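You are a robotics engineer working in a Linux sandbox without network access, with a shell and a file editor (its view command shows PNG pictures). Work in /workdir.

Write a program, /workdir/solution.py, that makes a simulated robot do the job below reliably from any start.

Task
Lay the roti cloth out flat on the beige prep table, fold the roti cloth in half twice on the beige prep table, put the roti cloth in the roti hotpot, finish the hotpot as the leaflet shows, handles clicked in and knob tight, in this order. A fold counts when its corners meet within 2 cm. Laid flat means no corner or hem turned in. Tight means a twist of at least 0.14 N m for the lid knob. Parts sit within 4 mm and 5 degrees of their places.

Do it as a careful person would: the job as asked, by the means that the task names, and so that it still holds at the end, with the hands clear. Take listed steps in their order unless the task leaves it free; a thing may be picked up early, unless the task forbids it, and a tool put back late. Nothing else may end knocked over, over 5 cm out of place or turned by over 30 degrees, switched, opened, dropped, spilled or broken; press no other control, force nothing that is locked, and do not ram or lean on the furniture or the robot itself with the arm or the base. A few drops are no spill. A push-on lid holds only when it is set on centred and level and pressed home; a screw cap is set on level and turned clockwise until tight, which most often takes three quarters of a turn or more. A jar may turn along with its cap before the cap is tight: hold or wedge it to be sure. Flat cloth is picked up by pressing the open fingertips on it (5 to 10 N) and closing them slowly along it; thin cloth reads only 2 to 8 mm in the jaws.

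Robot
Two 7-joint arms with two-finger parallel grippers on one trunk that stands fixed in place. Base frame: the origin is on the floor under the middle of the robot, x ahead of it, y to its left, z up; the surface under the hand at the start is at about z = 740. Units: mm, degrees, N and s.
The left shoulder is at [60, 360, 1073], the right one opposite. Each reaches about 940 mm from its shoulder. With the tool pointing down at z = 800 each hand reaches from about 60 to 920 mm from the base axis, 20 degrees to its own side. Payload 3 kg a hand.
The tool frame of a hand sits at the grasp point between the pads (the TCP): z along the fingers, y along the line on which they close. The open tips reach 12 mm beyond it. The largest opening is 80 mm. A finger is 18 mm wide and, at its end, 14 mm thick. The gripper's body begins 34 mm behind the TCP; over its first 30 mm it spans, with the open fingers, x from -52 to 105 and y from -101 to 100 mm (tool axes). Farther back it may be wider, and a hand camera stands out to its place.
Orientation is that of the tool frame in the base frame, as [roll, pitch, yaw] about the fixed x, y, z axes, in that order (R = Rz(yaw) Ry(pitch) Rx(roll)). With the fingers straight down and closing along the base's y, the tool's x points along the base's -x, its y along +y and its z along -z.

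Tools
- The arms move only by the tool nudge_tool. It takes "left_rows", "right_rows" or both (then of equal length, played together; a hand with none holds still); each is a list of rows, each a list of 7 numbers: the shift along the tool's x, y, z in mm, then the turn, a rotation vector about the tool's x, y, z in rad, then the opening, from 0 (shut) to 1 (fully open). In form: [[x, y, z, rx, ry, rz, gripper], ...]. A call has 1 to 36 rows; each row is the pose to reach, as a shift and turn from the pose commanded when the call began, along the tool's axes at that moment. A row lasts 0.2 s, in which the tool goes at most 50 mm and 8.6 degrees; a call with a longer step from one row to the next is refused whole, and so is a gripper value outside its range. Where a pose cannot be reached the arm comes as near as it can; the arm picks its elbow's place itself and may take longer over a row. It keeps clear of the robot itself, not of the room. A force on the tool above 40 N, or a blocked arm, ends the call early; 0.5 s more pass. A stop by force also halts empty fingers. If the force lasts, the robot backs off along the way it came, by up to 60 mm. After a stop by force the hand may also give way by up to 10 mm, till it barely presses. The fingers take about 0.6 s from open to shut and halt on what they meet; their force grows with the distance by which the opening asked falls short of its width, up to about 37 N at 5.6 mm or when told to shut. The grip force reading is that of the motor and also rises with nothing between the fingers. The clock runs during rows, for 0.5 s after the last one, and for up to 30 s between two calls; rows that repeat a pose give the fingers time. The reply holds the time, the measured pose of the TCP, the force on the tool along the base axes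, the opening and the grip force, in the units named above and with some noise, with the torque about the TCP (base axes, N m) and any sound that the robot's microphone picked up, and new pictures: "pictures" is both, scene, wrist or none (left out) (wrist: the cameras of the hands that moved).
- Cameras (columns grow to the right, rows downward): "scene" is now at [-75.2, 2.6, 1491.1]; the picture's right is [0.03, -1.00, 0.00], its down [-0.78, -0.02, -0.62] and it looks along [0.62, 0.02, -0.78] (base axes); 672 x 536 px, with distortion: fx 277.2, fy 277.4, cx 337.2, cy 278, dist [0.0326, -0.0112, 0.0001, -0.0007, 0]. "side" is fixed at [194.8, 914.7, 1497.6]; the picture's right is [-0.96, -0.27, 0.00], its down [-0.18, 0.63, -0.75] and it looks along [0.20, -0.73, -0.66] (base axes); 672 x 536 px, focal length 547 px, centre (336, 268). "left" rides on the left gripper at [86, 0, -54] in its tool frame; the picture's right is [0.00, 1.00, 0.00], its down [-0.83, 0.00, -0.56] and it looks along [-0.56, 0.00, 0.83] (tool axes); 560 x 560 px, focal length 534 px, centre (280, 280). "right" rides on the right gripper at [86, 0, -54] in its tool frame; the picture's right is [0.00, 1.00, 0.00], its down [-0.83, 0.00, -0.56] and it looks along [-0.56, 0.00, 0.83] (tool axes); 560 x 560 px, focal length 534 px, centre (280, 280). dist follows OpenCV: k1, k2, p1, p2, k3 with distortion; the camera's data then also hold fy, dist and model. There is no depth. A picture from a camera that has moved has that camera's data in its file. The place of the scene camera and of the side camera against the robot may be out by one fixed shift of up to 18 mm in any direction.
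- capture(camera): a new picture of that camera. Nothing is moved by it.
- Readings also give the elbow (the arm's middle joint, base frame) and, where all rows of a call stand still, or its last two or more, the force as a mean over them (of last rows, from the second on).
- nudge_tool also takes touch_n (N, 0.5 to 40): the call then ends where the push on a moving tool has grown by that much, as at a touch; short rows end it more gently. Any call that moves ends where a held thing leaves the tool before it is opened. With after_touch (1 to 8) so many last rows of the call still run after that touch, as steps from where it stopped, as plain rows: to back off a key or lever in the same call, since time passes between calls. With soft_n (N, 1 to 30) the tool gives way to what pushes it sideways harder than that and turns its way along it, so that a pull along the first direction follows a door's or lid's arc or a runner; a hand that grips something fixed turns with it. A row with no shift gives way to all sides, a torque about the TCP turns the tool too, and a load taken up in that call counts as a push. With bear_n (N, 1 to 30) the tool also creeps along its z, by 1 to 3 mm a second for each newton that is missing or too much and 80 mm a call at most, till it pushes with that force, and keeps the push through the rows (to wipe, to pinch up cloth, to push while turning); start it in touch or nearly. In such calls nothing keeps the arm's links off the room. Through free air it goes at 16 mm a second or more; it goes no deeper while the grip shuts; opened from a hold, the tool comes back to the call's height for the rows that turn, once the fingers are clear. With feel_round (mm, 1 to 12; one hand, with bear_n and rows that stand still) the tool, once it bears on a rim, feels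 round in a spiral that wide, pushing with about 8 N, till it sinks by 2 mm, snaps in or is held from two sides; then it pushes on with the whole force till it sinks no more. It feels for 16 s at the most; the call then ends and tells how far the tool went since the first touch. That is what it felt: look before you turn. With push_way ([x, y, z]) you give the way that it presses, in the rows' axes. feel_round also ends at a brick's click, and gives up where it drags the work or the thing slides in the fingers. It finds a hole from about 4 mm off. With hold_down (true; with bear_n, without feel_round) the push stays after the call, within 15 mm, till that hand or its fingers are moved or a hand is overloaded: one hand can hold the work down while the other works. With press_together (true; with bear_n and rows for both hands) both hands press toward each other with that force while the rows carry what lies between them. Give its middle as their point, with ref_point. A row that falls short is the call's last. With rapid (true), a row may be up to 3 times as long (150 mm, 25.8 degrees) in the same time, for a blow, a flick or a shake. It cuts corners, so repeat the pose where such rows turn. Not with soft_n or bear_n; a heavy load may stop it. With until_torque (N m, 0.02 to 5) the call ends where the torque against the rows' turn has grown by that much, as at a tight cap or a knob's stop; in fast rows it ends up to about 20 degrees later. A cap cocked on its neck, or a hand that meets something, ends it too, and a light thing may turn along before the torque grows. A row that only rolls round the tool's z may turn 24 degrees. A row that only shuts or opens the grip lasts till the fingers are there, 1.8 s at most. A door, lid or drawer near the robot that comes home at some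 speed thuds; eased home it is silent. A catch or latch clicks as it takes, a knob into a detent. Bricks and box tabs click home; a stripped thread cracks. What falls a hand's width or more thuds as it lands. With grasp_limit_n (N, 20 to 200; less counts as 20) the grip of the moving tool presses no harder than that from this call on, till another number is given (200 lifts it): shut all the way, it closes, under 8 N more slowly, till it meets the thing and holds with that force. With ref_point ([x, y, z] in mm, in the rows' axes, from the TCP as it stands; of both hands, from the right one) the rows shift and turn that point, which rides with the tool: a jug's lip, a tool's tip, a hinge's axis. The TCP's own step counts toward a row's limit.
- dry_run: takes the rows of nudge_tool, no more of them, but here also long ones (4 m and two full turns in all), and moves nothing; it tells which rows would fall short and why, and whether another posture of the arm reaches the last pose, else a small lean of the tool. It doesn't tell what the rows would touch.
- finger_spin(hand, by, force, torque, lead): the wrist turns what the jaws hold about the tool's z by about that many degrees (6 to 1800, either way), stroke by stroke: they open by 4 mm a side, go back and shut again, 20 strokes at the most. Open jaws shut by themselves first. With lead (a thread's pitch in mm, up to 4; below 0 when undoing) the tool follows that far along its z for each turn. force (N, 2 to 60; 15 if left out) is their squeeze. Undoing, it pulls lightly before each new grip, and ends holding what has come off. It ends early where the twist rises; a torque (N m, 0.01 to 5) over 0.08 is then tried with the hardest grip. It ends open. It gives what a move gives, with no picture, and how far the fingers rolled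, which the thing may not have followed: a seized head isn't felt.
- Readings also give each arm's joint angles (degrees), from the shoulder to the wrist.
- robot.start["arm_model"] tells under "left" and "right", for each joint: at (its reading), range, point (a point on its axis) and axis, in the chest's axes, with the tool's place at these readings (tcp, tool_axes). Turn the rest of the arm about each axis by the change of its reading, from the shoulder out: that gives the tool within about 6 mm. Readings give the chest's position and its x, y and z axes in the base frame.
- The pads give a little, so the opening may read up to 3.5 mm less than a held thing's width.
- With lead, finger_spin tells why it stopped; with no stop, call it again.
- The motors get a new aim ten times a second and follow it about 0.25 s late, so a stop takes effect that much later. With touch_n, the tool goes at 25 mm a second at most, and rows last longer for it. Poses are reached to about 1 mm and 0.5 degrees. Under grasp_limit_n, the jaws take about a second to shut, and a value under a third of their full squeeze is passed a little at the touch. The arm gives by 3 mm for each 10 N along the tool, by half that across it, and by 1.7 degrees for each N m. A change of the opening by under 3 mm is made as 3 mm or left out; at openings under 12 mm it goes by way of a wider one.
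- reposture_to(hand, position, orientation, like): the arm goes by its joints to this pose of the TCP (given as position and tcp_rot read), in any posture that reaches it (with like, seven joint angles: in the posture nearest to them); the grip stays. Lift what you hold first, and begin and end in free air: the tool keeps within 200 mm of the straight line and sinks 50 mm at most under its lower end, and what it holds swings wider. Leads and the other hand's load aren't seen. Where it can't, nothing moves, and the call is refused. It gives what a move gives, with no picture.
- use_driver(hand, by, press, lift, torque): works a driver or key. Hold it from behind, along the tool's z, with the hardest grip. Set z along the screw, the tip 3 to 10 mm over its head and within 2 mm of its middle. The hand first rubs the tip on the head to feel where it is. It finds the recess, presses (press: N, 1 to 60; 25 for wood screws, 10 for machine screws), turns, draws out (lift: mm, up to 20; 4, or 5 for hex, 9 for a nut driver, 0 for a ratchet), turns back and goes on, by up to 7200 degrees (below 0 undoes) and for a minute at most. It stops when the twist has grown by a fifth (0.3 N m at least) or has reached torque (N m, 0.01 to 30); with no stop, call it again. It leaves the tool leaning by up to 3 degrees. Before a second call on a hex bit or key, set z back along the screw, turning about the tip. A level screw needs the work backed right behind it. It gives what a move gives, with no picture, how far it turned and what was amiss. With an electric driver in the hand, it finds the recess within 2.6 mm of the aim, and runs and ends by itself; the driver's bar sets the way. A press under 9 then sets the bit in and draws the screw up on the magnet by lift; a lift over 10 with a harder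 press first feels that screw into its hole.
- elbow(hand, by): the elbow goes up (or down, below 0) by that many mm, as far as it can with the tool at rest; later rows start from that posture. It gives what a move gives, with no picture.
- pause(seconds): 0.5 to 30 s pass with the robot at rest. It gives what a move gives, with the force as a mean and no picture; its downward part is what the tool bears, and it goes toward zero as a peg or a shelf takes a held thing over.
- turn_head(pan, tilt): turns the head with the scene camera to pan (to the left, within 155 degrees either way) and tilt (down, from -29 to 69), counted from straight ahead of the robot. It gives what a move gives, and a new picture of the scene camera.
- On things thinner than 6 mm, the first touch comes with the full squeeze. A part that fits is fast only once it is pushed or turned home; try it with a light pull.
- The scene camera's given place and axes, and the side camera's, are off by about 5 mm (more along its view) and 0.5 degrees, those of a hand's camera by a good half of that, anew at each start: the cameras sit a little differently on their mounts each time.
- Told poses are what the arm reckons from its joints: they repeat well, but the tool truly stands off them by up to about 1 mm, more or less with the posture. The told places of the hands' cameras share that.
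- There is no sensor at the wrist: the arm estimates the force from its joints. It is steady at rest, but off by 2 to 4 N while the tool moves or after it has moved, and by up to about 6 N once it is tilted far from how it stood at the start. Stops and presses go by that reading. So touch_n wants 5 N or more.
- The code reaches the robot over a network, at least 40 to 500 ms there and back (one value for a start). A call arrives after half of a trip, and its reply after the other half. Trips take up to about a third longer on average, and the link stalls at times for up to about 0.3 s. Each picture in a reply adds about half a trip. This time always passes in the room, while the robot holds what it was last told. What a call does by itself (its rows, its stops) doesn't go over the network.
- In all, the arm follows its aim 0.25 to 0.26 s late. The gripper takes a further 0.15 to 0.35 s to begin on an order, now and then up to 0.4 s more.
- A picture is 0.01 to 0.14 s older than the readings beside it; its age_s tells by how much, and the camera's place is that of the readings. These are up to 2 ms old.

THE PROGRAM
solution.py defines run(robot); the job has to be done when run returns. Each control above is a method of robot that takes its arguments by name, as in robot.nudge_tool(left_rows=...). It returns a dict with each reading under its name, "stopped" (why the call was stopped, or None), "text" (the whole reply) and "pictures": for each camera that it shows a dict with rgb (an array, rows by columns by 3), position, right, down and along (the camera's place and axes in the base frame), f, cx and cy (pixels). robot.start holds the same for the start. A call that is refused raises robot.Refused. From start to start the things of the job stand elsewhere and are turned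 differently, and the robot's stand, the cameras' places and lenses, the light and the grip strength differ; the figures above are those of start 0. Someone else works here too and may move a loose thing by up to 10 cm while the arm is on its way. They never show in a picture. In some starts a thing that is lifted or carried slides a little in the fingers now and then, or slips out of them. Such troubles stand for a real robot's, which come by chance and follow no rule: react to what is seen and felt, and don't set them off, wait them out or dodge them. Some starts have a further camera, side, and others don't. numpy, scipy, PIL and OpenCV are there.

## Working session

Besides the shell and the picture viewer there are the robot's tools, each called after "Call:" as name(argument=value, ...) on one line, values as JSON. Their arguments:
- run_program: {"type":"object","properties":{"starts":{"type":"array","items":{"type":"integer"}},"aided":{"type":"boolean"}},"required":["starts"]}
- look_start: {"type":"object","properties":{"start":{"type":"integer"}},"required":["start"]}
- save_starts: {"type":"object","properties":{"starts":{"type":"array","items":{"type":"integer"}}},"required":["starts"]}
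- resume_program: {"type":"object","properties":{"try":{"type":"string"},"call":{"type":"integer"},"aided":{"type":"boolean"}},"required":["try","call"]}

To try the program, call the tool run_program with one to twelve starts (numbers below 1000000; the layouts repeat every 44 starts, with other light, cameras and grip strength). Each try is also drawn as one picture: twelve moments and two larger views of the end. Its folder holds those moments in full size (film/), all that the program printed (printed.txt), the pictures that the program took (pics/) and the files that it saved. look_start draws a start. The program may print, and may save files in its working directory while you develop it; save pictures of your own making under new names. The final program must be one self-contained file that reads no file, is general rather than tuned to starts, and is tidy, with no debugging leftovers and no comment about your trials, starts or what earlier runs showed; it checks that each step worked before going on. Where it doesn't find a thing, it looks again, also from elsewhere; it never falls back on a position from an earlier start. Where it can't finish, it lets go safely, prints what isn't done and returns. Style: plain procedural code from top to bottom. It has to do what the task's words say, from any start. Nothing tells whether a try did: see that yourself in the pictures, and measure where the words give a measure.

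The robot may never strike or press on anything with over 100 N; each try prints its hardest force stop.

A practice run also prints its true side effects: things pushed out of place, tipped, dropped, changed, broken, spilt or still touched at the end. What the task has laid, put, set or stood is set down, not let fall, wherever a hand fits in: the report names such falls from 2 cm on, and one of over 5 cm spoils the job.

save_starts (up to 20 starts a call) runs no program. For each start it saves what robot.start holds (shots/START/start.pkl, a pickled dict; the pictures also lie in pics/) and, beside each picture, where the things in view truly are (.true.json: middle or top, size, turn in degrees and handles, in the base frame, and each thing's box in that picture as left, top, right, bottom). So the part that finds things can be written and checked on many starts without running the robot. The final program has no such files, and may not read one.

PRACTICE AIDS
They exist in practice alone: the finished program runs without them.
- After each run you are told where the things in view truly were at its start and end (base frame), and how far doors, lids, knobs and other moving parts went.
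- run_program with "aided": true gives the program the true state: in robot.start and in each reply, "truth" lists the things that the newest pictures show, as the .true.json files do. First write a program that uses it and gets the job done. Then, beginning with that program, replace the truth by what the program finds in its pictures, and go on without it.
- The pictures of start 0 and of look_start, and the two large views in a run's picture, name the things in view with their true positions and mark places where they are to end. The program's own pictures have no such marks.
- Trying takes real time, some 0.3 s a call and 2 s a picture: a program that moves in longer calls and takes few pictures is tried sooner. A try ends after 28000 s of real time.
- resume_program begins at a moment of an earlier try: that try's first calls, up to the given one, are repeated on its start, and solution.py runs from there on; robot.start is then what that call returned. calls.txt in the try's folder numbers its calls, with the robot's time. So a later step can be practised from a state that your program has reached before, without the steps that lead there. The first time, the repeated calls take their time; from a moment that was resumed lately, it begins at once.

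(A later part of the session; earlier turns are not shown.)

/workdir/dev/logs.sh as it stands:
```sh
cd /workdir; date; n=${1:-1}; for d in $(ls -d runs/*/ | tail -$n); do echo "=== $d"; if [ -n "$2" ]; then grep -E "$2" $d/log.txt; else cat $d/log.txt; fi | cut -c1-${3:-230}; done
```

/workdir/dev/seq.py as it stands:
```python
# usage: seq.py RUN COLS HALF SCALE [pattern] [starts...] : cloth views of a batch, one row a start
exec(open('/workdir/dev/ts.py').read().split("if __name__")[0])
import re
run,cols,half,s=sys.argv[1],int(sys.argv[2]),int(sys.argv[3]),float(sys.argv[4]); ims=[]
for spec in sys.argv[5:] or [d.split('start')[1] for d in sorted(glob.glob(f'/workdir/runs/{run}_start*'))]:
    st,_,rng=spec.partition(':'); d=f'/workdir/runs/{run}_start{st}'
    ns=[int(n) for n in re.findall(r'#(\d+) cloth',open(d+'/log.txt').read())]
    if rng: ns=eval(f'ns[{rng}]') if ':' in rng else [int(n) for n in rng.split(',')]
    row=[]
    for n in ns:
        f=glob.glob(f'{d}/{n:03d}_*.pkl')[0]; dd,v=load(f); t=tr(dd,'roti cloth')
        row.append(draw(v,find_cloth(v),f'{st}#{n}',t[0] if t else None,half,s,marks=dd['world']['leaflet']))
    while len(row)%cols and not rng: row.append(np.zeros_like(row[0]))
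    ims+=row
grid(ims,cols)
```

Call:
run_program(starts=[0,1,2,4,5,6,8,9,10,11,13,16], aided=true)

```text
start 0: the program ran to its end; ended at 218 s after 67 calls; force stops 0; side effects: none; picture: runs/059_start0/film.png
truly, at the start (base frame, mm): roti cloth middle [502.0, 112.0, 754.0], its own corners [[405.0, 108.0, 741.0], [485.0, 157.0, 741.0], [635.0, 146.0, 741.0], [540.0, 54.0, 803.0]], 29% lying open; beige prep table top [645.0, -180.0, 740.0], turned -90.0 degrees; roti hotpot top [487.0, -90.0, 752.0], turned 168.0 degrees; roti hotpot middle [487.0, -90.0, 775.0], turned 168.0 degrees; hotpot lid middle [488.0, -652.0, 758.0], turned 89.0 degrees; lid knob middle [350.0, -384.0, 758.0], turned -96.0 degrees; hotpot handle middle [398.0, -389.0, 778.0], turned -96.0 degrees; hotpot handle middle [462.0, -395.0, 778.0], turned -96.0 degrees; handle tray middle [410.0, -390.0, 750.0], turned -96.0 degrees; hotpot leaflet middle [807.0, -46.0, 873.0], turned -92.0 degrees
truly, at the end (base frame, mm): roti cloth middle [562.0, 298.0, 744.0], its own corners [[663.0, 138.0, 744.0], [405.0, 214.0, 741.0], [500.0, 471.0, 746.0], [628.0, 395.0, 759.0]], 76% lying open; roti hotpot top [487.0, -90.0, 752.0], turned 168.0 degrees; roti hotpot middle [487.0, -90.0, 775.0], turned 168.0 degrees; hotpot lid middle [488.0, -652.0, 758.0], turned 89.0 degrees; lid knob middle [350.0, -384.0, 758.0], turned -96.0 degrees; hotpot handle middle [398.0, -389.0, 778.0], turned -96.0 degrees; hotpot handle middle [462.0, -395.0, 778.0], turned -96.0 degrees; handle tray middle [410.0, -390.0, 750.0], turned -96.0 degrees; hotpot leaflet middle [807.0, -46.0, 873.0], turned -92.0 degrees
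GiveUp the cloth won't lie flat

start 1: the program ran to its end; ended at 177 s after 65 calls; force stops 0; side effects: none; picture: runs/059_start1/film.png
truly, at the start (base frame, mm): roti cloth middle [619.0, 146.0, 754.0], its own corners [[537.0, 171.0, 741.0], [633.0, 205.0, 741.0], [769.0, 177.0, 741.0], [629.0, 73.0, 742.0]], 34% lying open; beige prep table top [745.0, -180.0, 740.0], turned -90.0 degrees; roti hotpot top [572.0, -145.0, 752.0], turned -91.0 degrees; roti hotpot middle [572.0, -145.0, 775.0], turned -91.0 degrees; hotpot lid middle [613.0, -685.0, 758.0], turned 37.0 degrees; lid knob middle [446.0, -397.0, 758.0], turned -90.0 degrees; hotpot handle middle [494.0, -397.0, 778.0], turned -90.0 degrees; hotpot handle middle [558.0, -397.0, 778.0], turned -90.0 degrees; handle tray middle [506.0, -397.0, 750.0], turned -90.0 degrees; hotpot leaflet middle [888.0, 20.0, 873.0], turned -85.0 degrees
truly, at the end (base frame, mm): roti cloth middle [592.0, 269.0, 745.0], its own corners [[495.0, 338.0, 741.0], [714.0, 370.0, 758.0], [700.0, 122.0, 746.0], [458.0, 188.0, 741.0]], 75% lying open; roti hotpot top [572.0, -145.0, 752.0], turned -91.0 degrees; roti hotpot middle [572.0, -145.0, 775.0], turned -91.0 degrees; hotpot lid middle [613.0, -685.0, 758.0], turned 37.0 degrees; lid knob middle [446.0, -397.0, 758.0], turned -90.0 degrees; hotpot handle middle [494.0, -397.0, 778.0], turned -90.0 degrees; hotpot handle middle [558.0, -397.0, 778.0], turned -90.0 degrees; handle tray middle [506.0, -397.0, 750.0], turned -90.0 degrees; hotpot leaflet middle [888.0, 20.0, 873.0], turned -85.0 degrees; small tiffin tray middle [925.0, 420.0, 471.0], turned -90.0 degrees
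GiveUp the cloth won't lie flat

start 2: the program ran to its end; ended at 198 s after 72 calls; force stops 0; side effects: none; picture: runs/059_start2/film.png
truly, at the start (base frame, mm): roti cloth middle [456.0, 64.0, 763.0], its own corners [[363.0, 93.0, 741.0], [482.0, 95.0, 741.0], [580.0, 89.0, 741.0], [436.0, -8.0, 798.0]], 29% lying open; beige prep table top [645.0, -180.0, 740.0], turned -90.0 degrees; roti hotpot top [498.0, -133.0, 752.0], turned -164.0 degrees; roti hotpot middle [498.0, -133.0, 775.0], turned -164.0 degrees; hotpot lid middle [427.0, -714.0, 758.0], turned 55.0 degrees; lid knob middle [385.0, -400.0, 758.0], turned -90.0 degrees; hotpot handle middle [433.0, -400.0, 778.0], turned -90.0 degrees; hotpot handle middle [497.0, -400.0, 778.0], turned -90.0 degrees; handle tray middle [445.0, -400.0, 750.0], turned -90.0 degrees; hotpot leaflet middle [811.0, -6.0, 873.0], turned -87.0 degrees
truly, at the end (base frame, mm): roti cloth middle [439.0, 191.0, 754.0], its own corners [[453.0, 145.0, 741.0], [390.0, 258.0, 742.0], [455.0, 293.0, 741.0], [411.0, 237.0, 741.0]], 22% lying open; beige prep table top [645.0, -180.0, 740.0], turned -90.0 degrees; roti hotpot top [498.0, -133.0, 752.0], turned -164.0 degrees; roti hotpot middle [498.0, -133.0, 775.0], turned -164.0 degrees; hotpot lid middle [427.0, -714.0, 758.0], turned 55.0 degrees; lid knob middle [385.0, -400.0, 758.0], turned -90.0 degrees; hotpot handle middle [433.0, -400.0, 778.0], turned -90.0 degrees; hotpot handle middle [497.0, -400.0, 778.0], turned -90.0 degrees; handle tray middle [445.0, -400.0, 750.0], turned -90.0 degrees
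GiveUp the cloth won't lie flat

start 4: the program ran to its end; ended at 169 s after 64 calls; force stops 0; side effects: none; picture: runs/059_start4/film.png
truly, at the start (base frame, mm): roti cloth middle [416.0, 126.0, 751.0], its own corners [[334.0, 155.0, 741.0], [404.0, 191.0, 741.0], [571.0, 117.0, 741.0], [396.0, 52.0, 741.0]], 37% lying open; beige prep table top [645.0, -180.0, 740.0], turned -90.0 degrees; roti hotpot top [454.0, -100.0, 752.0], turned 91.0 degrees; roti hotpot middle [454.0, -100.0, 775.0], turned 91.0 degrees; hotpot lid middle [473.0, -692.0, 758.0], turned 85.0 degrees; lid knob middle [384.0, -369.0, 758.0], turned -72.0 degrees; hotpot handle middle [430.0, -354.0, 778.0], turned -72.0 degrees; hotpot handle middle [491.0, -335.0, 778.0], turned -72.0 degrees; handle tray middle [442.0, -351.0, 750.0], turned -72.0 degrees; hotpot leaflet middle [803.0, -31.0, 873.0], turned -76.0 degrees; mould tray middle [900.0, 50.0, 1463.0], turned -90.0 degrees
truly, at the end (base frame, mm): roti cloth middle [528.0, 284.0, 746.0], its own corners [[482.0, 372.0, 741.0], [593.0, 295.0, 741.0], [613.0, 116.0, 741.0], [367.0, 232.0, 741.0]], 67% lying open; beige prep table top [645.0, -180.0, 740.0], turned -90.0 degrees; roti hotpot top [454.0, -100.0, 752.0], turned 91.0 degrees; roti hotpot middle [454.0, -100.0, 775.0], turned 91.0 degrees; hotpot lid middle [473.0, -692.0, 758.0], turned 85.0 degrees; lid knob middle [384.0, -369.0, 758.0], turned -72.0 degrees; hotpot handle middle [430.0, -354.0, 778.0], turned -72.0 degrees; hotpot handle middle [491.0, -335.0, 778.0], turned -72.0 degrees; handle tray middle [442.0, -351.0, 750.0], turned -72.0 degrees; hotpot leaflet middle [803.0, -31.0, 873.0], turned -76.0 degrees
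GiveUp the cloth won't lie flat

start 5: the program ran to its end; ended at 200 s after 64 calls; force stops 0; side effects: none; picture: runs/059_start5/film.png
truly, at the start (base frame, mm): roti cloth middle [552.0, 181.0, 753.0], its own corners [[446.0, 172.0, 741.0], [514.0, 250.0, 741.0], [675.0, 265.0, 741.0], [617.0, 69.0, 741.0]], 39% lying open; beige prep table top [645.0, -130.0, 740.0], turned -90.0 degrees; roti hotpot top [472.0, -30.0, 752.0], turned -146.0 degrees; roti hotpot middle [472.0, -30.0, 775.0], turned -146.0 degrees; hotpot lid middle [459.0, -643.0, 758.0], turned -175.0 degrees; lid knob middle [399.0, -344.0, 758.0], turned -97.0 degrees; hotpot handle middle [446.0, -349.0, 778.0], turned -97.0 degrees; hotpot handle middle [510.0, -356.0, 778.0], turned -97.0 degrees; handle tray middle [458.0, -350.0, 750.0], turned -97.0 degrees; hotpot leaflet middle [804.0, 44.0, 873.0], turned -90.0 degrees
truly, at the end (base frame, mm): roti cloth middle [527.0, 308.0, 742.0], its own corners [[410.0, 153.0, 741.0], [379.0, 421.0, 741.0], [649.0, 457.0, 748.0], [676.0, 195.0, 743.0]], 94% lying open; beige prep table top [645.0, -130.0, 740.0], turned -90.0 degrees; roti hotpot top [472.0, -30.0, 752.0], turned -146.0 degrees; roti hotpot middle [472.0, -30.0, 775.0], turned -146.0 degrees; hotpot lid middle [459.0, -643.0, 758.0], turned -175.0 degrees; lid knob middle [399.0, -344.0, 758.0], turned -97.0 degrees; hotpot handle middle [446.0, -349.0, 778.0], turned -97.0 degrees; hotpot handle middle [510.0, -356.0, 778.0], turned -97.0 degrees; hotpot leaflet middle [804.0, 44.0, 873.0], turned -90.0 degrees; handle tray middle [458.0, -350.0, 750.0], turned -97.0 degrees
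GiveUp the cloth won't lie flat

start 6: the program ran to its end; ended at 184 s after 76 calls; force stops 0; side effects: roti cloth on the floor; picture: runs/059_start6/film.png
truly, at the start (base frame, mm): roti cloth middle [505.0, 249.0, 751.0], its own corners [[406.0, 242.0, 741.0], [497.0, 288.0, 741.0], [640.0, 293.0, 741.0], [596.0, 192.0, 747.0]], 31% lying open; beige prep table top [645.0, -30.0, 740.0], turned -90.0 degrees; roti hotpot top [486.0, 68.0, 752.0], turned 100.0 degrees; roti hotpot middle [486.0, 68.0, 775.0], turned 100.0 degrees; hotpot lid middle [400.0, -535.0, 758.0], turned -125.0 degrees; lid knob middle [343.0, -213.0, 758.0], turned -96.0 degrees; hotpot handle middle [391.0, -218.0, 778.0], turned -96.0 degrees; hotpot handle middle [454.0, -225.0, 778.0], turned -96.0 degrees; handle tray middle [403.0, -219.0, 750.0], turned -96.0 degrees; hotpot leaflet middle [809.0, 116.0, 873.0], turned -83.0 degrees
truly, at the end (base frame, mm): roti cloth middle [233.0, 343.0, 9.0], its own corners [[110.0, 369.0, 10.0], [279.0, 314.0, 15.0], [386.0, 375.0, 1.0], [185.0, 455.0, 2.0]], 45% lying open; beige prep table top [645.0, -30.0, 740.0], turned -90.0 degrees; roti hotpot top [486.0, 68.0, 752.0], turned 100.0 degrees; roti hotpot middle [486.0, 68.0, 775.0], turned 100.0 degrees; hotpot lid middle [400.0, -535.0, 758.0], turned -125.0 degrees; lid knob middle [343.0, -213.0, 758.0], turned -96.0 degrees; hotpot handle middle [391.0, -218.0, 778.0], turned -96.0 degrees; hotpot handle middle [454.0, -225.0, 778.0], turned -96.0 degrees; handle tray middle [403.0, -219.0, 750.0], turned -96.0 degrees; hotpot leaflet middle [809.0, 116.0, 873.0], turned -83.0 degrees
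GiveUp the roti cloth is not to be seen

start 8: the program ran to its end; ended at 228 s after 79 calls; force stops 0; side effects: none; picture: runs/059_start8/film.png
truly, at the start (base frame, mm): roti cloth middle [398.0, 225.0, 752.0], its own corners [[312.0, 236.0, 741.0], [356.0, 271.0, 770.0], [520.0, 300.0, 741.0], [416.0, 121.0, 741.0]], 35% lying open; beige prep table top [645.0, -80.0, 740.0], turned -90.0 degrees; roti hotpot top [469.0, 8.0, 752.0], turned 131.0 degrees; roti hotpot middle [469.0, 8.0, 775.0], turned 131.0 degrees; hotpot lid middle [517.0, -590.0, 758.0], turned 147.0 degrees; lid knob middle [382.0, -284.0, 758.0], turned -97.0 degrees; hotpot handle middle [430.0, -290.0, 778.0], turned -97.0 degrees; hotpot handle middle [493.0, -297.0, 778.0], turned -97.0 degrees; handle tray middle [442.0, -291.0, 750.0], turned -97.0 degrees; hotpot leaflet middle [806.0, 83.0, 873.0], turned -94.0 degrees
truly, at the end (base frame, mm): roti cloth middle [528.0, 369.0, 743.0], its own corners [[652.0, 232.0, 746.0], [382.0, 249.0, 741.0], [438.0, 516.0, 741.0], [649.0, 482.0, 741.0]], 89% lying open; roti hotpot top [469.0, 8.0, 752.0], turned 131.0 degrees; roti hotpot middle [469.0, 8.0, 775.0], turned 131.0 degrees; hotpot lid middle [517.0, -590.0, 758.0], turned 147.0 degrees; lid knob middle [382.0, -284.0, 758.0], turned -97.0 degrees; hotpot handle middle [430.0, -290.0, 778.0], turned -97.0 degrees; hotpot handle middle [493.0, -297.0, 778.0], turned -97.0 degrees; hotpot leaflet middle [806.0, 83.0, 873.0], turned -94.0 degrees; handle tray middle [442.0, -291.0, 750.0], turned -97.0 degrees
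GiveUp the cloth won't lie flat

start 9: the program ran to its end; ended at 215 s after 71 calls; force stops 0; side effects: none; picture: runs/059_start9/film.png
truly, at the start (base frame, mm): roti cloth middle [486.0, 201.0, 756.0], its own corners [[405.0, 234.0, 741.0], [506.0, 265.0, 741.0], [633.0, 205.0, 741.0], [472.0, 124.0, 740.0]], 31% lying open; beige prep table top [645.0, -80.0, 740.0], turned -90.0 degrees; roti hotpot top [432.0, -3.0, 752.0], turned -126.0 degrees; roti hotpot middle [432.0, -3.0, 775.0], turned -126.0 degrees; hotpot lid middle [489.0, -641.0, 758.0], turned -47.0 degrees; lid knob middle [396.0, -289.0, 758.0], turned -86.0 degrees; hotpot handle middle [444.0, -286.0, 778.0], turned -86.0 degrees; hotpot handle middle [508.0, -281.0, 778.0], turned -86.0 degrees; hotpot leaflet middle [754.0, 54.0, 873.0], turned -90.0 degrees; handle tray middle [456.0, -285.0, 750.0], turned -86.0 degrees
truly, at the end (base frame, mm): roti cloth middle [449.0, 384.0, 743.0], its own corners [[300.0, 451.0, 741.0], [496.0, 563.0, 741.0], [632.0, 326.0, 743.0], [388.0, 205.0, 744.0]], 93% lying open; beige prep table top [645.0, -80.0, 740.0], turned -90.0 degrees; roti hotpot top [432.0, -3.0, 752.0], turned -126.0 degrees; roti hotpot middle [432.0, -3.0, 775.0], turned -126.0 degrees; hotpot lid middle [489.0, -641.0, 758.0], turned -47.0 degrees; lid knob middle [396.0, -289.0, 758.0], turned -86.0 degrees; hotpot handle middle [444.0, -286.0, 778.0], turned -86.0 degrees; hotpot handle middle [508.0, -281.0, 778.0], turned -86.0 degrees; handle tray middle [456.0, -285.0, 750.0], turned -86.0 degrees; hotpot leaflet middle [754.0, 54.0, 873.0], turned -90.0 degrees
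GiveUp the cloth won't lie flat

start 10: the program ran to its end; ended at 200 s after 63 calls; force stops 0; side effects: none; picture: runs/059_start10/film.png
truly, at the start (base frame, mm): roti cloth middle [548.0, 149.0, 754.0], its own corners [[430.0, 142.0, 741.0], [539.0, 191.0, 741.0], [687.0, 211.0, 741.0], [540.0, 94.0, 741.0]], 36% lying open; beige prep table top [695.0, -130.0, 740.0], turned -90.0 degrees; roti hotpot top [540.0, -53.0, 752.0], turned -99.0 degrees; roti hotpot middle [540.0, -53.0, 775.0], turned -99.0 degrees; hotpot lid middle [486.0, -624.0, 758.0], turned 178.0 degrees; lid knob middle [412.0, -356.0, 758.0], turned -87.0 degrees; hotpot handle middle [460.0, -353.0, 778.0], turned -87.0 degrees; hotpot handle middle [523.0, -350.0, 778.0], turned -87.0 degrees; handle tray middle [472.0, -352.0, 750.0], turned -87.0 degrees
truly, at the end (base frame, mm): roti cloth middle [526.0, 414.0, 747.0], its own corners [[385.0, 366.0, 741.0], [523.0, 361.0, 748.0], [631.0, 550.0, 747.0], [607.0, 292.0, 741.0]], 52% lying open; beige prep table top [695.0, -130.0, 740.0], turned -90.0 degrees; roti hotpot top [540.0, -53.0, 752.0], turned -99.0 degrees; roti hotpot middle [540.0, -53.0, 775.0], turned -99.0 degrees; hotpot lid middle [486.0, -624.0, 758.0], turned 178.0 degrees; lid knob middle [412.0, -356.0, 758.0], turned -87.0 degrees; hotpot handle middle [460.0, -353.0, 778.0], turned -87.0 degrees; hotpot handle middle [523.0, -350.0, 778.0], turned -87.0 degrees; handle tray middle [472.0, -352.0, 750.0], turned -87.0 degrees
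GiveUp the cloth won't lie flat

start 11: the program ran to its end; ended at 169 s after 56 calls; force stops 0; side effects: none; picture: runs/059_start11/film.png
truly, at the start (base frame, mm): roti cloth middle [599.0, 141.0, 752.0], its own corners [[510.0, 161.0, 741.0], [605.0, 184.0, 740.0], [747.0, 162.0, 741.0], [664.0, 58.0, 741.0]], 32% lying open; beige prep table top [795.0, -130.0, 740.0], turned -90.0 degrees; roti hotpot top [607.0, -68.0, 752.0], turned -82.0 degrees; roti hotpot middle [607.0, -68.0, 775.0], turned -82.0 degrees; hotpot lid middle [667.0, -611.0, 758.0], turned 103.0 degrees; lid knob middle [493.0, -318.0, 758.0], turned -79.0 degrees; hotpot handle middle [540.0, -309.0, 778.0], turned -79.0 degrees; hotpot handle middle [603.0, -297.0, 778.0], turned -79.0 degrees; handle tray middle [552.0, -307.0, 750.0], turned -79.0 degrees; hotpot leaflet middle [952.0, 53.0, 873.0], turned -81.0 degrees
truly, at the end (base frame, mm): roti cloth middle [546.0, 270.0, 741.0], its own corners [[408.0, 133.0, 741.0], [412.0, 402.0, 741.0], [684.0, 407.0, 744.0], [682.0, 142.0, 753.0]], 98% lying open; beige prep table top [795.0, -130.0, 740.0], turned -90.0 degrees; roti hotpot top [607.0, -68.0, 752.0], turned -82.0 degrees; roti hotpot middle [607.0, -68.0, 775.0], turned -82.0 degrees; hotpot lid middle [667.0, -611.0, 758.0], turned 103.0 degrees; lid knob middle [493.0, -318.0, 758.0], turned -79.0 degrees; hotpot handle middle [540.0, -309.0, 778.0], turned -79.0 degrees; hotpot handle middle [603.0, -297.0, 778.0], turned -79.0 degrees; handle tray middle [552.0, -307.0, 750.0], turned -79.0 degrees

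start 13: the program ran to its end; ended at 131 s after 53 calls; force stops 0; side effects: none; picture: runs/059_start13/film.png
truly, at the start (base frame, mm): roti cloth middle [597.0, 242.0, 757.0], its own corners [[490.0, 256.0, 741.0], [597.0, 293.0, 741.0], [724.0, 276.0, 741.0], [570.0, 204.0, 741.0]], 32% lying open; beige prep table top [745.0, -80.0, 740.0], turned -90.0 degrees; roti hotpot top [525.0, 4.0, 752.0], turned -156.0 degrees; roti hotpot middle [525.0, 4.0, 775.0], turned -156.0 degrees; hotpot lid middle [570.0, -635.0, 758.0], turned 163.0 degrees; lid knob middle [493.0, -286.0, 758.0], turned -89.0 degrees; hotpot handle middle [541.0, -286.0, 778.0], turned -89.0 degrees; hotpot handle middle [605.0, -285.0, 778.0], turned -89.0 degrees; handle tray middle [553.0, -286.0, 750.0], turned -89.0 degrees; hotpot leaflet middle [877.0, 91.0, 873.0], turned -75.0 degrees
truly, at the end (base frame, mm): roti cloth middle [597.0, 242.0, 757.0], its own corners [[490.0, 256.0, 741.0], [597.0, 293.0, 741.0], [724.0, 276.0, 741.0], [570.0, 204.0, 741.0]], 32% lying open; beige prep table top [745.0, -80.0, 740.0], turned -90.0 degrees; roti hotpot top [525.0, 4.0, 752.0], turned -156.0 degrees; roti hotpot middle [525.0, 4.0, 775.0], turned -156.0 degrees; hotpot lid middle [570.0, -635.0, 758.0], turned 163.0 degrees; lid knob middle [493.0, -286.0, 758.0], turned -89.0 degrees; hotpot handle middle [541.0, -286.0, 778.0], turned -89.0 degrees; hotpot handle middle [605.0, -285.0, 778.0], turned -89.0 degrees; hotpot leaflet middle [877.0, 91.0, 873.0], turned -75.0 degrees; handle tray middle [553.0, -286.0, 750.0], turned -89.0 degrees
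GiveUp the cloth won't lie flat

start 16: the program ran to its end; ended at 200 s after 63 calls; force stops 0; side effects: none; picture: runs/059_start16/film.png
truly, at the start (base frame, mm): roti cloth middle [696.0, 237.0, 755.0], its own corners [[586.0, 251.0, 741.0], [689.0, 285.0, 741.0], [826.0, 284.0, 741.0], [729.0, 120.0, 741.0]], 35% lying open; beige prep table top [795.0, -80.0, 740.0], turned -90.0 degrees; roti hotpot top [617.0, 20.0, 752.0], turned 145.0 degrees; roti hotpot middle [617.0, 20.0, 775.0], turned 145.0 degrees; hotpot lid middle [625.0, -594.0, 758.0], turned -160.0 degrees; lid knob middle [536.0, -298.0, 758.0], turned -90.0 degrees; hotpot handle middle [584.0, -298.0, 778.0], turned -90.0 degrees; hotpot handle middle [648.0, -299.0, 778.0], turned -90.0 degrees; handle tray middle [596.0, -298.0, 750.0], turned -90.0 degrees
truly, at the end (base frame, mm): roti cloth middle [582.0, 373.0, 745.0], its own corners [[410.0, 313.0, 741.0], [554.0, 485.0, 741.0], [748.0, 386.0, 741.0], [637.0, 216.0, 741.0]], 78% lying open; beige prep table top [795.0, -80.0, 740.0], turned -90.0 degrees; roti hotpot top [617.0, 20.0, 752.0], turned 145.0 degrees; roti hotpot middle [617.0, 20.0, 775.0], turned 145.0 degrees; hotpot lid middle [625.0, -594.0, 758.0], turned -160.0 degrees; lid knob middle [536.0, -298.0, 758.0], turned -90.0 degrees; hotpot handle middle [584.0, -298.0, 778.0], turned -90.0 degrees; hotpot handle middle [648.0, -299.0, 778.0], turned -90.0 degrees; handle tray middle [596.0, -298.0, 750.0], turned -90.0 degrees; hotpot leaflet middle [930.0, 85.0, 873.0], turned -91.0 degrees
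GiveUp the cloth won't lie flat
```

```bash
cd /workdir; sh dev/logs.sh 12 "cloth a=|lay_out|drag_out|shove|False|SHORT|!!|let_cloth" 400 | grep -v "pinch {" | sed -E "s/ box .*\]\]', /  /; s/\(call [0-9]+\)//; s/lay_out.*outs/lay_out outs/" | cut -c1-110 | awk '/===/{printf "\n%s\n",$0;next}{$1="";printf "%s |",$0}'; python3 dev/seq.py 059 6 200 .75 0 1 2 4 5 6
```

```text
 Dec 27 15:54:05 UTC 2026 |
=== runs/059_start0/
 #11 cloth a=0.28 [516,111] W99 P51 0.29, 803.0) | drag_out | #12 cloth a=0.46 [635,311] P67 W100 D83 0.48, 782.0) | lay_out outs:{left:45 right:-45}} | #13 cloth a=0.75 [545,293] D83 P55 W100 P100 0.76, 766.0) | lay_out outs:{left:45 right:-45}} | MOVE SHORT {'left': ('[608,175.1,928.8,-59.7,6.5,-0.1]', '[634.7,163.1,765,-41.6,0,0]', '[134.3,-52 | -> False gaps 46.0 47.2 | let_cloth_go | #14 cloth a=0.75 [545,293] D89 P56 W100 P100 0.76, 766.0) | lay_out outs:{left:45 right:-45}} | MOVE SHORT {'left': ('[612.5,182.6,924.9,-58.9,6.3,-0.1]', '[634.2,163.4,765,-41.6,0,0]', '[133.2,- | -> False gaps 46.0 46.2 | let_cloth_go | #15 cloth a=0.75 [545,293] D90 P57 W100 P100 0.76, 766.0) | lay_out outs:{left:45 right:-45}} | MOVE SHORT {'left': ('[619.3,175.5,911.7,-52.6,4.1,-0.4]', '[634,163.8,765,-41.3,0,0]', '[133,-62.6 | -> False gaps 46.0 46.2 | let_cloth_go | #16 cloth a=0.75 [545,293] D84 P55 W100 P100 0.76, 766.0) | lay_out outs:{left:45 right:-45}} | MOVE SHORT {'left': ('[620.3,176.3,912.2,-53,3.9,0.1]', '[634.5,163.3,765,-41.5,0,0]', '[133.5,-58. | -> False gaps 46.0 46.2 | let_cloth_go |
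=== runs/059_start1/
 #8 cloth a=0.32 [628,137] W54 W52 P73 0.34, 784.0) | drag_out | #9 cloth a=0.35 [581,376] P57 P97 P55 0.37, 776.0) | drag_out | #10 cloth a=0.86 [534,203] W100 P99 0.88, 765.0) | shove [528.1,202.3] [520,197.2] 0 | #11 cloth a=0.86 [530,200] W100 P100 0.88, 765.0) | lay_out outs:{left:45 right:-45}} | #12 cloth a=0.75 [525,204] W100 P85 D82 0.75, 763.0) | lay_out outs:{left:45 right:-45}} | !! stopped in row 10 (left hand): the held thing left the tool; the commanded pose is now the measu | #13 cloth a=0.80 [516,211] P56 0.81, 771.0) | drag_out |
=== runs/059_start10/
 #8 cloth a=0.33 [572,150] W100 P76 0.36, 791.0) | shove [597.9,142] [590,218.5] -20 | #9 cloth a=0.37 [564,233] W100 P87 P100 0.39, 778.0) | lay_out outs:{left:45 right:-45}} | #10 cloth a=0.40 [557,305] W62 P54 0.41, 777.0) | drag_out | #11 cloth a=0.43 [513,387] W92 0.44, 775.0) | drag_out | #12 cloth a=0.47 [573,368] P80 P69 0.48, 769.0) | drag_out | #13 cloth a=0.55 [448,289] W98 P98 0.56, 768.0) | drag_out |
=== runs/059_start11/
 #8 cloth a=0.31 [608,140] W67 W71 W93 P94 W54 0.32, 786.0) | -> False gaps 80.0 80.0 | drag_out | #9 cloth a=0.47 [552,432] W93 P81 P56 P100 0.48, 778.0) | -> False gaps 80.0 80.0 | -> False gaps 80.0 80.0 | drag_out | #10 cloth a=0.94 [513,309] W100 P98 P100 0.92, 751.0) | shove [573.3,308.6] [646.2,308.6] | #14 cloth a=0.95 [581,310] W100 P98 D100 P100 0.97, 753.0) | lay_out outs:{left:45 right:-45}} | #15 cloth a=0.97 [544,268] P98 W100 P100 D100 0.98, 753.0) |
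=== runs/059_start13/
 #7 cloth a=0.30 [616,236] W100 W88 P84 D76 0.32, 802.0) | lay_out outs:{left:135 right:-135}} | MOVE SHORT {'left': ('[656.2,240.4,930.7,-144.9,21.2,-0.5]', '[689.4,247.9,766.6,-141.4,18,0]', '[1 | -> False gaps 46.1 46.1 | let_cloth_go | #8 cloth a=0.31 [615,235] W100 W86 W51 P72 D66 0.32, 802.0) | lay_out outs:{left:135 right:-135}} | MOVE SHORT {'left': ('[674.2,246.1,915.5,-145.8,20.2,-0.2]', '[689.3,247.4,766.6,-142.1,18,0]', '[1 | -> False gaps 46.1 46.1 | let_cloth_go | MOVE SHORT {'left': ('[674,245.5,968.8,-145.8,20.2,-0.1]', '[674.1,246,975.6,-145.8,20.2,-0.2]', '[ | #9 cloth a=0.31 [615,236] W100 W88 P71 D68 0.32, 802.0) | lay_out outs:{left:135 right:-135}} | MOVE SHORT {'left': ('[673,245.8,915.6,-145.7,20.1,-0.1]', '[689.5,247.9,766.6,-141.7,18,0]', '[129 | -> False gaps 46.1 46.1 | let_cloth_go | !! stopped in row 3 (left hand): the arm was blocked (arm near the other arm); the commanded pose i | #10 cloth a=0.31 [615,236] W100 W88 P72 D67 0.32, 802.0) | lay_out outs:{left:135 right:-135}} | MOVE SHORT {'left': ('[673.4,244.1,915.8,-145.6,20.1,0.1]', '[689.2,247.7,766.6,-141.8,18,0]', '[12 | -> False gaps 46.1 46.1 | let_cloth_go | MOVE SHORT {'left': ('[674,245.2,968.4,-145.6,20.1,0.1]', '[673.6,245,975.6,-145.6,20.1,0.1]', '[12 | #11 cloth a=0.31 [616,235] W100 W86 P72 D72 0.32, 802.0) | lay_out outs:{left:135 right:-135}} | MOVE SHORT {'left': ('[664.7,243.8,930.3,-147.7,26,-0.4]', '[688.5,247,766.8,-142,24,0]', '[8.3,17, | -> False gaps 46.1 46.1 | let_cloth_go | #12 cloth a=0.30 [615,235] W100 W84 P71 D62 0.32, 802.0) | lay_out outs:{left:135 right:-135}} | MOVE SHORT {'left': ('[666.2,244.7,930.7,-147.9,21.1,-0.3]', '[689.3,247.8,766.6,-142,18,0]', '[-34 | -> False gaps 46.1 46.1 | let_cloth_go |
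=== runs/059_start16/
 #8 cloth a=0.33 [715,233] W64 W100 P54 0.35, 800.0) | drag_out | #9 cloth a=0.51 [484,511] P100 W99 W77 0.49, 769.0) | -> False gaps 80.2 80.2 | drag_out | #10 cloth a=0.77 [574,374] P98 W100 D100 0.78, 762.0) | lay_out outs:{left:45 right:-45}} | MOVE SHORT {'left': ('[619.9,266.2,915.5,-89.7,4.5,0.1]', '[631.3,254,765,-82.3,0,0]', '[120.2,-59, | -> False gaps 45.6 46.0 | let_cloth_go | #11 cloth a=0.77 [574,374] P98 W100 D98 0.78, 762.0) | lay_out outs:{left:45 right:-45}} | MOVE SHORT {'left': ('[619.3,266,916.2,-88.9,4.5,0]', '[631,253.8,765,-81.2,0,0]', '[120.8,-55.7,-9 | -> False gaps 45.6 46.0 | let_cloth_go | #12 cloth a=0.77 [574,373] P96 W100 D100 0.78, 762.0) | lay_out outs:{left:45 right:-45}} | MOVE SHORT {'left': ('[618.5,265.3,915.8,-88.9,4.6,-0.2]', '[631.1,253.1,765,-81.2,0,0]', '[120.9,- | -> False gaps 45.6 46.0 | let_cloth_go | #13 cloth a=0.77 [574,374] P98 W100 D100 0.78, 762.0) | lay_out outs:{left:45 right:-45}} | MOVE SHORT {'left': ('[619.5,264.7,916.3,-88.2,4.3,0.1]', '[631,253.7,765,-80.8,0,0]', '[120.7,-56. | -> False gaps 45.6 46.0 | let_cloth_go |
=== runs/059_start2/
 #9 cloth a=0.31 [466,47] P58 0.29, 818.0) | drag_out | #11 cloth a=0.35 [479,444] W100 P88 P70 D90 0.36, 782.0) | shove [487,461.6] [485,280.7] 0 | #12 cloth a=0.44 [482,288] W100 P100 D86 0.45, 779.0) | lay_out outs:{left:135 right:-135}} | #13 cloth a=0.84 [496,230] P76 W100 P100 D97 0.84, 774.0) | lay_out outs:{left:45 right:-45}} | let_cloth_go | MOVE SHORT {'left': ('[344.8,316.3,811.3,-134.9,0.2,-0.1]', '[344.6,316.3,775,-134.9,0.1,-0.1]', '[ | #15 cloth a=0.18 [326,288] W69 0.18, 815.0) | drag_out | #16 cloth a=0.19 [656,261] P57 P50 P66 0.21, 791.0) | drag_out |
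=== runs/059_start4/
 #9 cloth a=0.36 [438,120] W100 P72 P58 0.37, 784.0) | shove [461.2,102.1] [490,172.5] -20 | #10 cloth a=0.39 [472,196] W100 P79 P52 P67 0.4, 784.0) | lay_out outs:{left:45 right:-45}} | #11 cloth a=0.66 [514,271] W100 P70 W63 P100 0.67, 777.0) | lay_out outs:{left:45 right:-45}} | MOVE SHORT {'left': ('[565.3,164.2,935,-71.4,7.5,0.1]', '[591.8,148.3,765,-55.1,0,0]', '[129.2,-66. | -> False gaps 45.8 46.5 | let_cloth_go | #12 cloth a=0.66 [514,271] W100 P71 W62 P100 0.67, 777.0) | lay_out outs:{left:45 right:-45}} | MOVE SHORT {'left': ('[568.8,167.5,934.5,-71.6,7.5,-0.1]', '[591.8,147.8,765,-54.8,0,0]', '[129.8,- | -> False gaps 45.8 45.5 | let_cloth_go | #13 cloth a=0.66 [514,271] W100 P72 W60 P100 0.67, 777.0) | lay_out outs:{left:45 right:-45}} | MOVE SHORT {'left': ('[568.6,167.1,934.4,-72.2,7.2,-0.2]', '[592,148.4,765,-55.7,0,0]', '[129.5,-54 | -> False gaps 45.8 45.5 | let_cloth_go | #14 cloth a=0.66 [514,271] W100 P72 W62 P100 0.67, 777.0) | lay_out outs:{left:45 right:-45}} | MOVE SHORT {'left': ('[568.5,168.1,934.5,-72.4,7.1,-0.6]', '[591.6,148.7,765,-55.7,0,0]', '[129.4,- | -> False gaps 45.8 45.5 | let_cloth_go |
=== runs/059_start5/
 #9 cloth a=0.36 [576,182] P73 W100 P90 D55 0.39, 781.0) | -> False gaps 80.1 80.1 | shove [599.3,180.6] [590,279.2] 0 | #10 cloth a=0.47 [557,258] P100 W94 P93 P53 D74 0.48, 779.0) | lay_out outs:{left:45 right:-45}} | #11 cloth a=0.93 [525,308] P99 W100 P100 D100 0.94, 754.0) | lay_out outs:{left:45 right:-45}} | MOVE SHORT {'left': ('[639.8,217.9,884,-208.6,11.6,-0.1]', '[640.8,217.2,766.2,-208.6,12,0]', '[121 | -> False gaps 45.8 44.4 | let_cloth_go | MOVE SHORT {'left': ('[640.3,218.3,922.3,-208.5,11.7,-0.1]', '[639.9,218.1,944,-208.5,11.7,-0.1]', | #12 cloth a=0.93 [524,308] P99 W100 P100 D99 0.94, 754.0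) | lay_out outs:{left:45 right:-45}} | MOVE SHORT {'left': ('[639.9,217.3,884.2,-208.7,11.8,-0.2]', '[640.4,217.2,766.2,-208.5,12,0]', '[1 | -> False gaps 45.8 46.5 | let_cloth_go | #13 cloth a=0.93 [525,308] P99 W100 P100 D100 0.94, 754.0) | lay_out outs:{left:45 right:-45}} | MOVE SHORT {'left': ('[640.6,215.4,884.9,-208.5,12.1,-0.2]', '[640.4,217,766.2,-208.3,12,0]', '[122 | -> False gaps 45.8 46.5 | let_cloth_go | MOVE SHORT {'left': ('[640.7,216.3,923.5,-208.3,12.1,-0.2]', '[640.5,215.8,945,-208.4,12.1,-0.2]', | #14 cloth a=0.93 [525,308] P99 W100 P100 D99 0.94, 754.0) | lay_out outs:{left:45 right:-45}} | MOVE SHORT {'left': ('[639.7,216.4,885,-208.2,11.9,0.3]', '[640.6,217.3,766.2,-208.1,12,0]', '[121. | -> False gaps 45.8 46.5 | let_cloth_go |
=== runs/059_start6/
 #9 cloth a=0.29 [521,253] P78 W100 D54 0.31, 790.0) | -> False gaps 80.1 80.1 | drag_out | #10 cloth a=0.38 [543,523] P66 W100 D82 0.39, 783.0) | -> False gaps 80.1 80.1 | shove [554.2,564.1] [460,516.9] 0 | #11 cloth a=0.38 [457,476] D84 P69 W100 P79 0.39, 782.0) | drag_out | #12 cloth a=0.43 [368,406] D86 P69 W100 P72 0.44, 773.0) | lay_out outs:{left:45 right:-45}} | let_cloth_go |
=== runs/059_start8/
 #10 cloth a=0.32 [424,227] W100 P52 0.35, 783.0) | drag_out | #11 cloth a=0.56 [607,423] W100 P61 P74 0.57, 777.0) | shove [625.4,437.6] [485,388.2] 0 | #12 cloth a=0.56 [476,373] W100 P51 P60 P67 0.57, 780.0) | lay_out outs:{left:45 right:-45}} | #13 cloth a=0.89 [512,349] P78 P100 D100 0.9, 761.0) | lay_out outs:{left:135 right:-135}} | MOVE SHORT {'right': ('[395.5,246.5,879.3,44.9,-0.3,0]', '[400,-330,1020,90,0,0]', '[43.8,39.8,20.6, | #14 cloth a=0.90 [500,356] P98 W100 P92 D100 0.9, 757.0) | lay_out outs:{left:45 right:-45}} | #15 cloth a=0.87 [526,364] D100 W63 W98 P100 0.89, 769.0) | lay_out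 outs:{left:45 right:-45}} | MOVE SHORT {'left': ('[622.7,261.2,884.4,-43.3,-0.1,-0.6]', '[623,262,765,-43.2,0,0]', '[121.4,-58. | -> False gaps 45.7 47.0 | let_cloth_go |
=== runs/059_start9/
 #9 cloth a=0.29 [498,200] W55 W73 P88 0.31, 789.0) | -> False gaps 79.9 79.9 | drag_out | #10 cloth a=0.41 [514,529] P100 W78 W86 P51 0.43, 792.0) | -> False gaps 79.9 79.9 | shove [527,513.5] [445,412.2] -20 | #11 cloth a=0.74 [457,472] W100 P95 P100 0.74, 787.0) | lay_out outs:{left:45 right:-45}} | MOVE SHORT {'right': ('[434.4,348.3,783.9,86.1,-12.2,-0.2]', '[434.1,346.8,766.2,86,-12,0]', '[56.4 | -> False gaps 2.2 56.2 | let_cloth_go | MOVE SHORT {'right': ('[434.4,348.7,842.9,86.1,-12.1,-0.2]', '[400,-330,1020,90,0,0]', '[55.8,57.7, | MOVE SHORT {'right': ('[434.4,348.7,842.9,86.1,-12.1,-0.2]', '[400,-330,1020,90,0,0]', '[55.8,57.7, | MOVE SHORT {'right': ('[434.4,348.7,842.9,86.1,-12.1,-0.2]', '[400,-330,1020,90,0,0]', '[55.8,57.7, | #12 cloth a=0.71 [461,475] W100 P95 0.73, 779.0) | -> False gaps 79.9 50.0 | drag_out | MOVE SHORT {'left': ('[575.1,434.2,766.4,-181.7,-0.3,0.2]', '[495,242.2,759,-205.2,0,0]', '[111.4,-5 | MOVE SHORT {'left': ('[542.1,353.3,1023.5,-150.9,20.2,-0.3]', '[507.4,303.1,1117,-129.4,34.2,0]', '[8 | #14 cloth a=0.67 [452,472] P100 0.69, 778.0) | drag_out | MOVE SHORT {'left': ('[479.7,413.2,947.6,-70.8,9.5,-0.1]', '[486.7,404.8,765,-62.3,0,0]', '[71.1,-3 | -> False gaps 50.0 50.0 | let_cloth_go | #15 cloth a=0.68 [451,471] P97 W55 P100 0.69, 778.0) | drag_out |
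```

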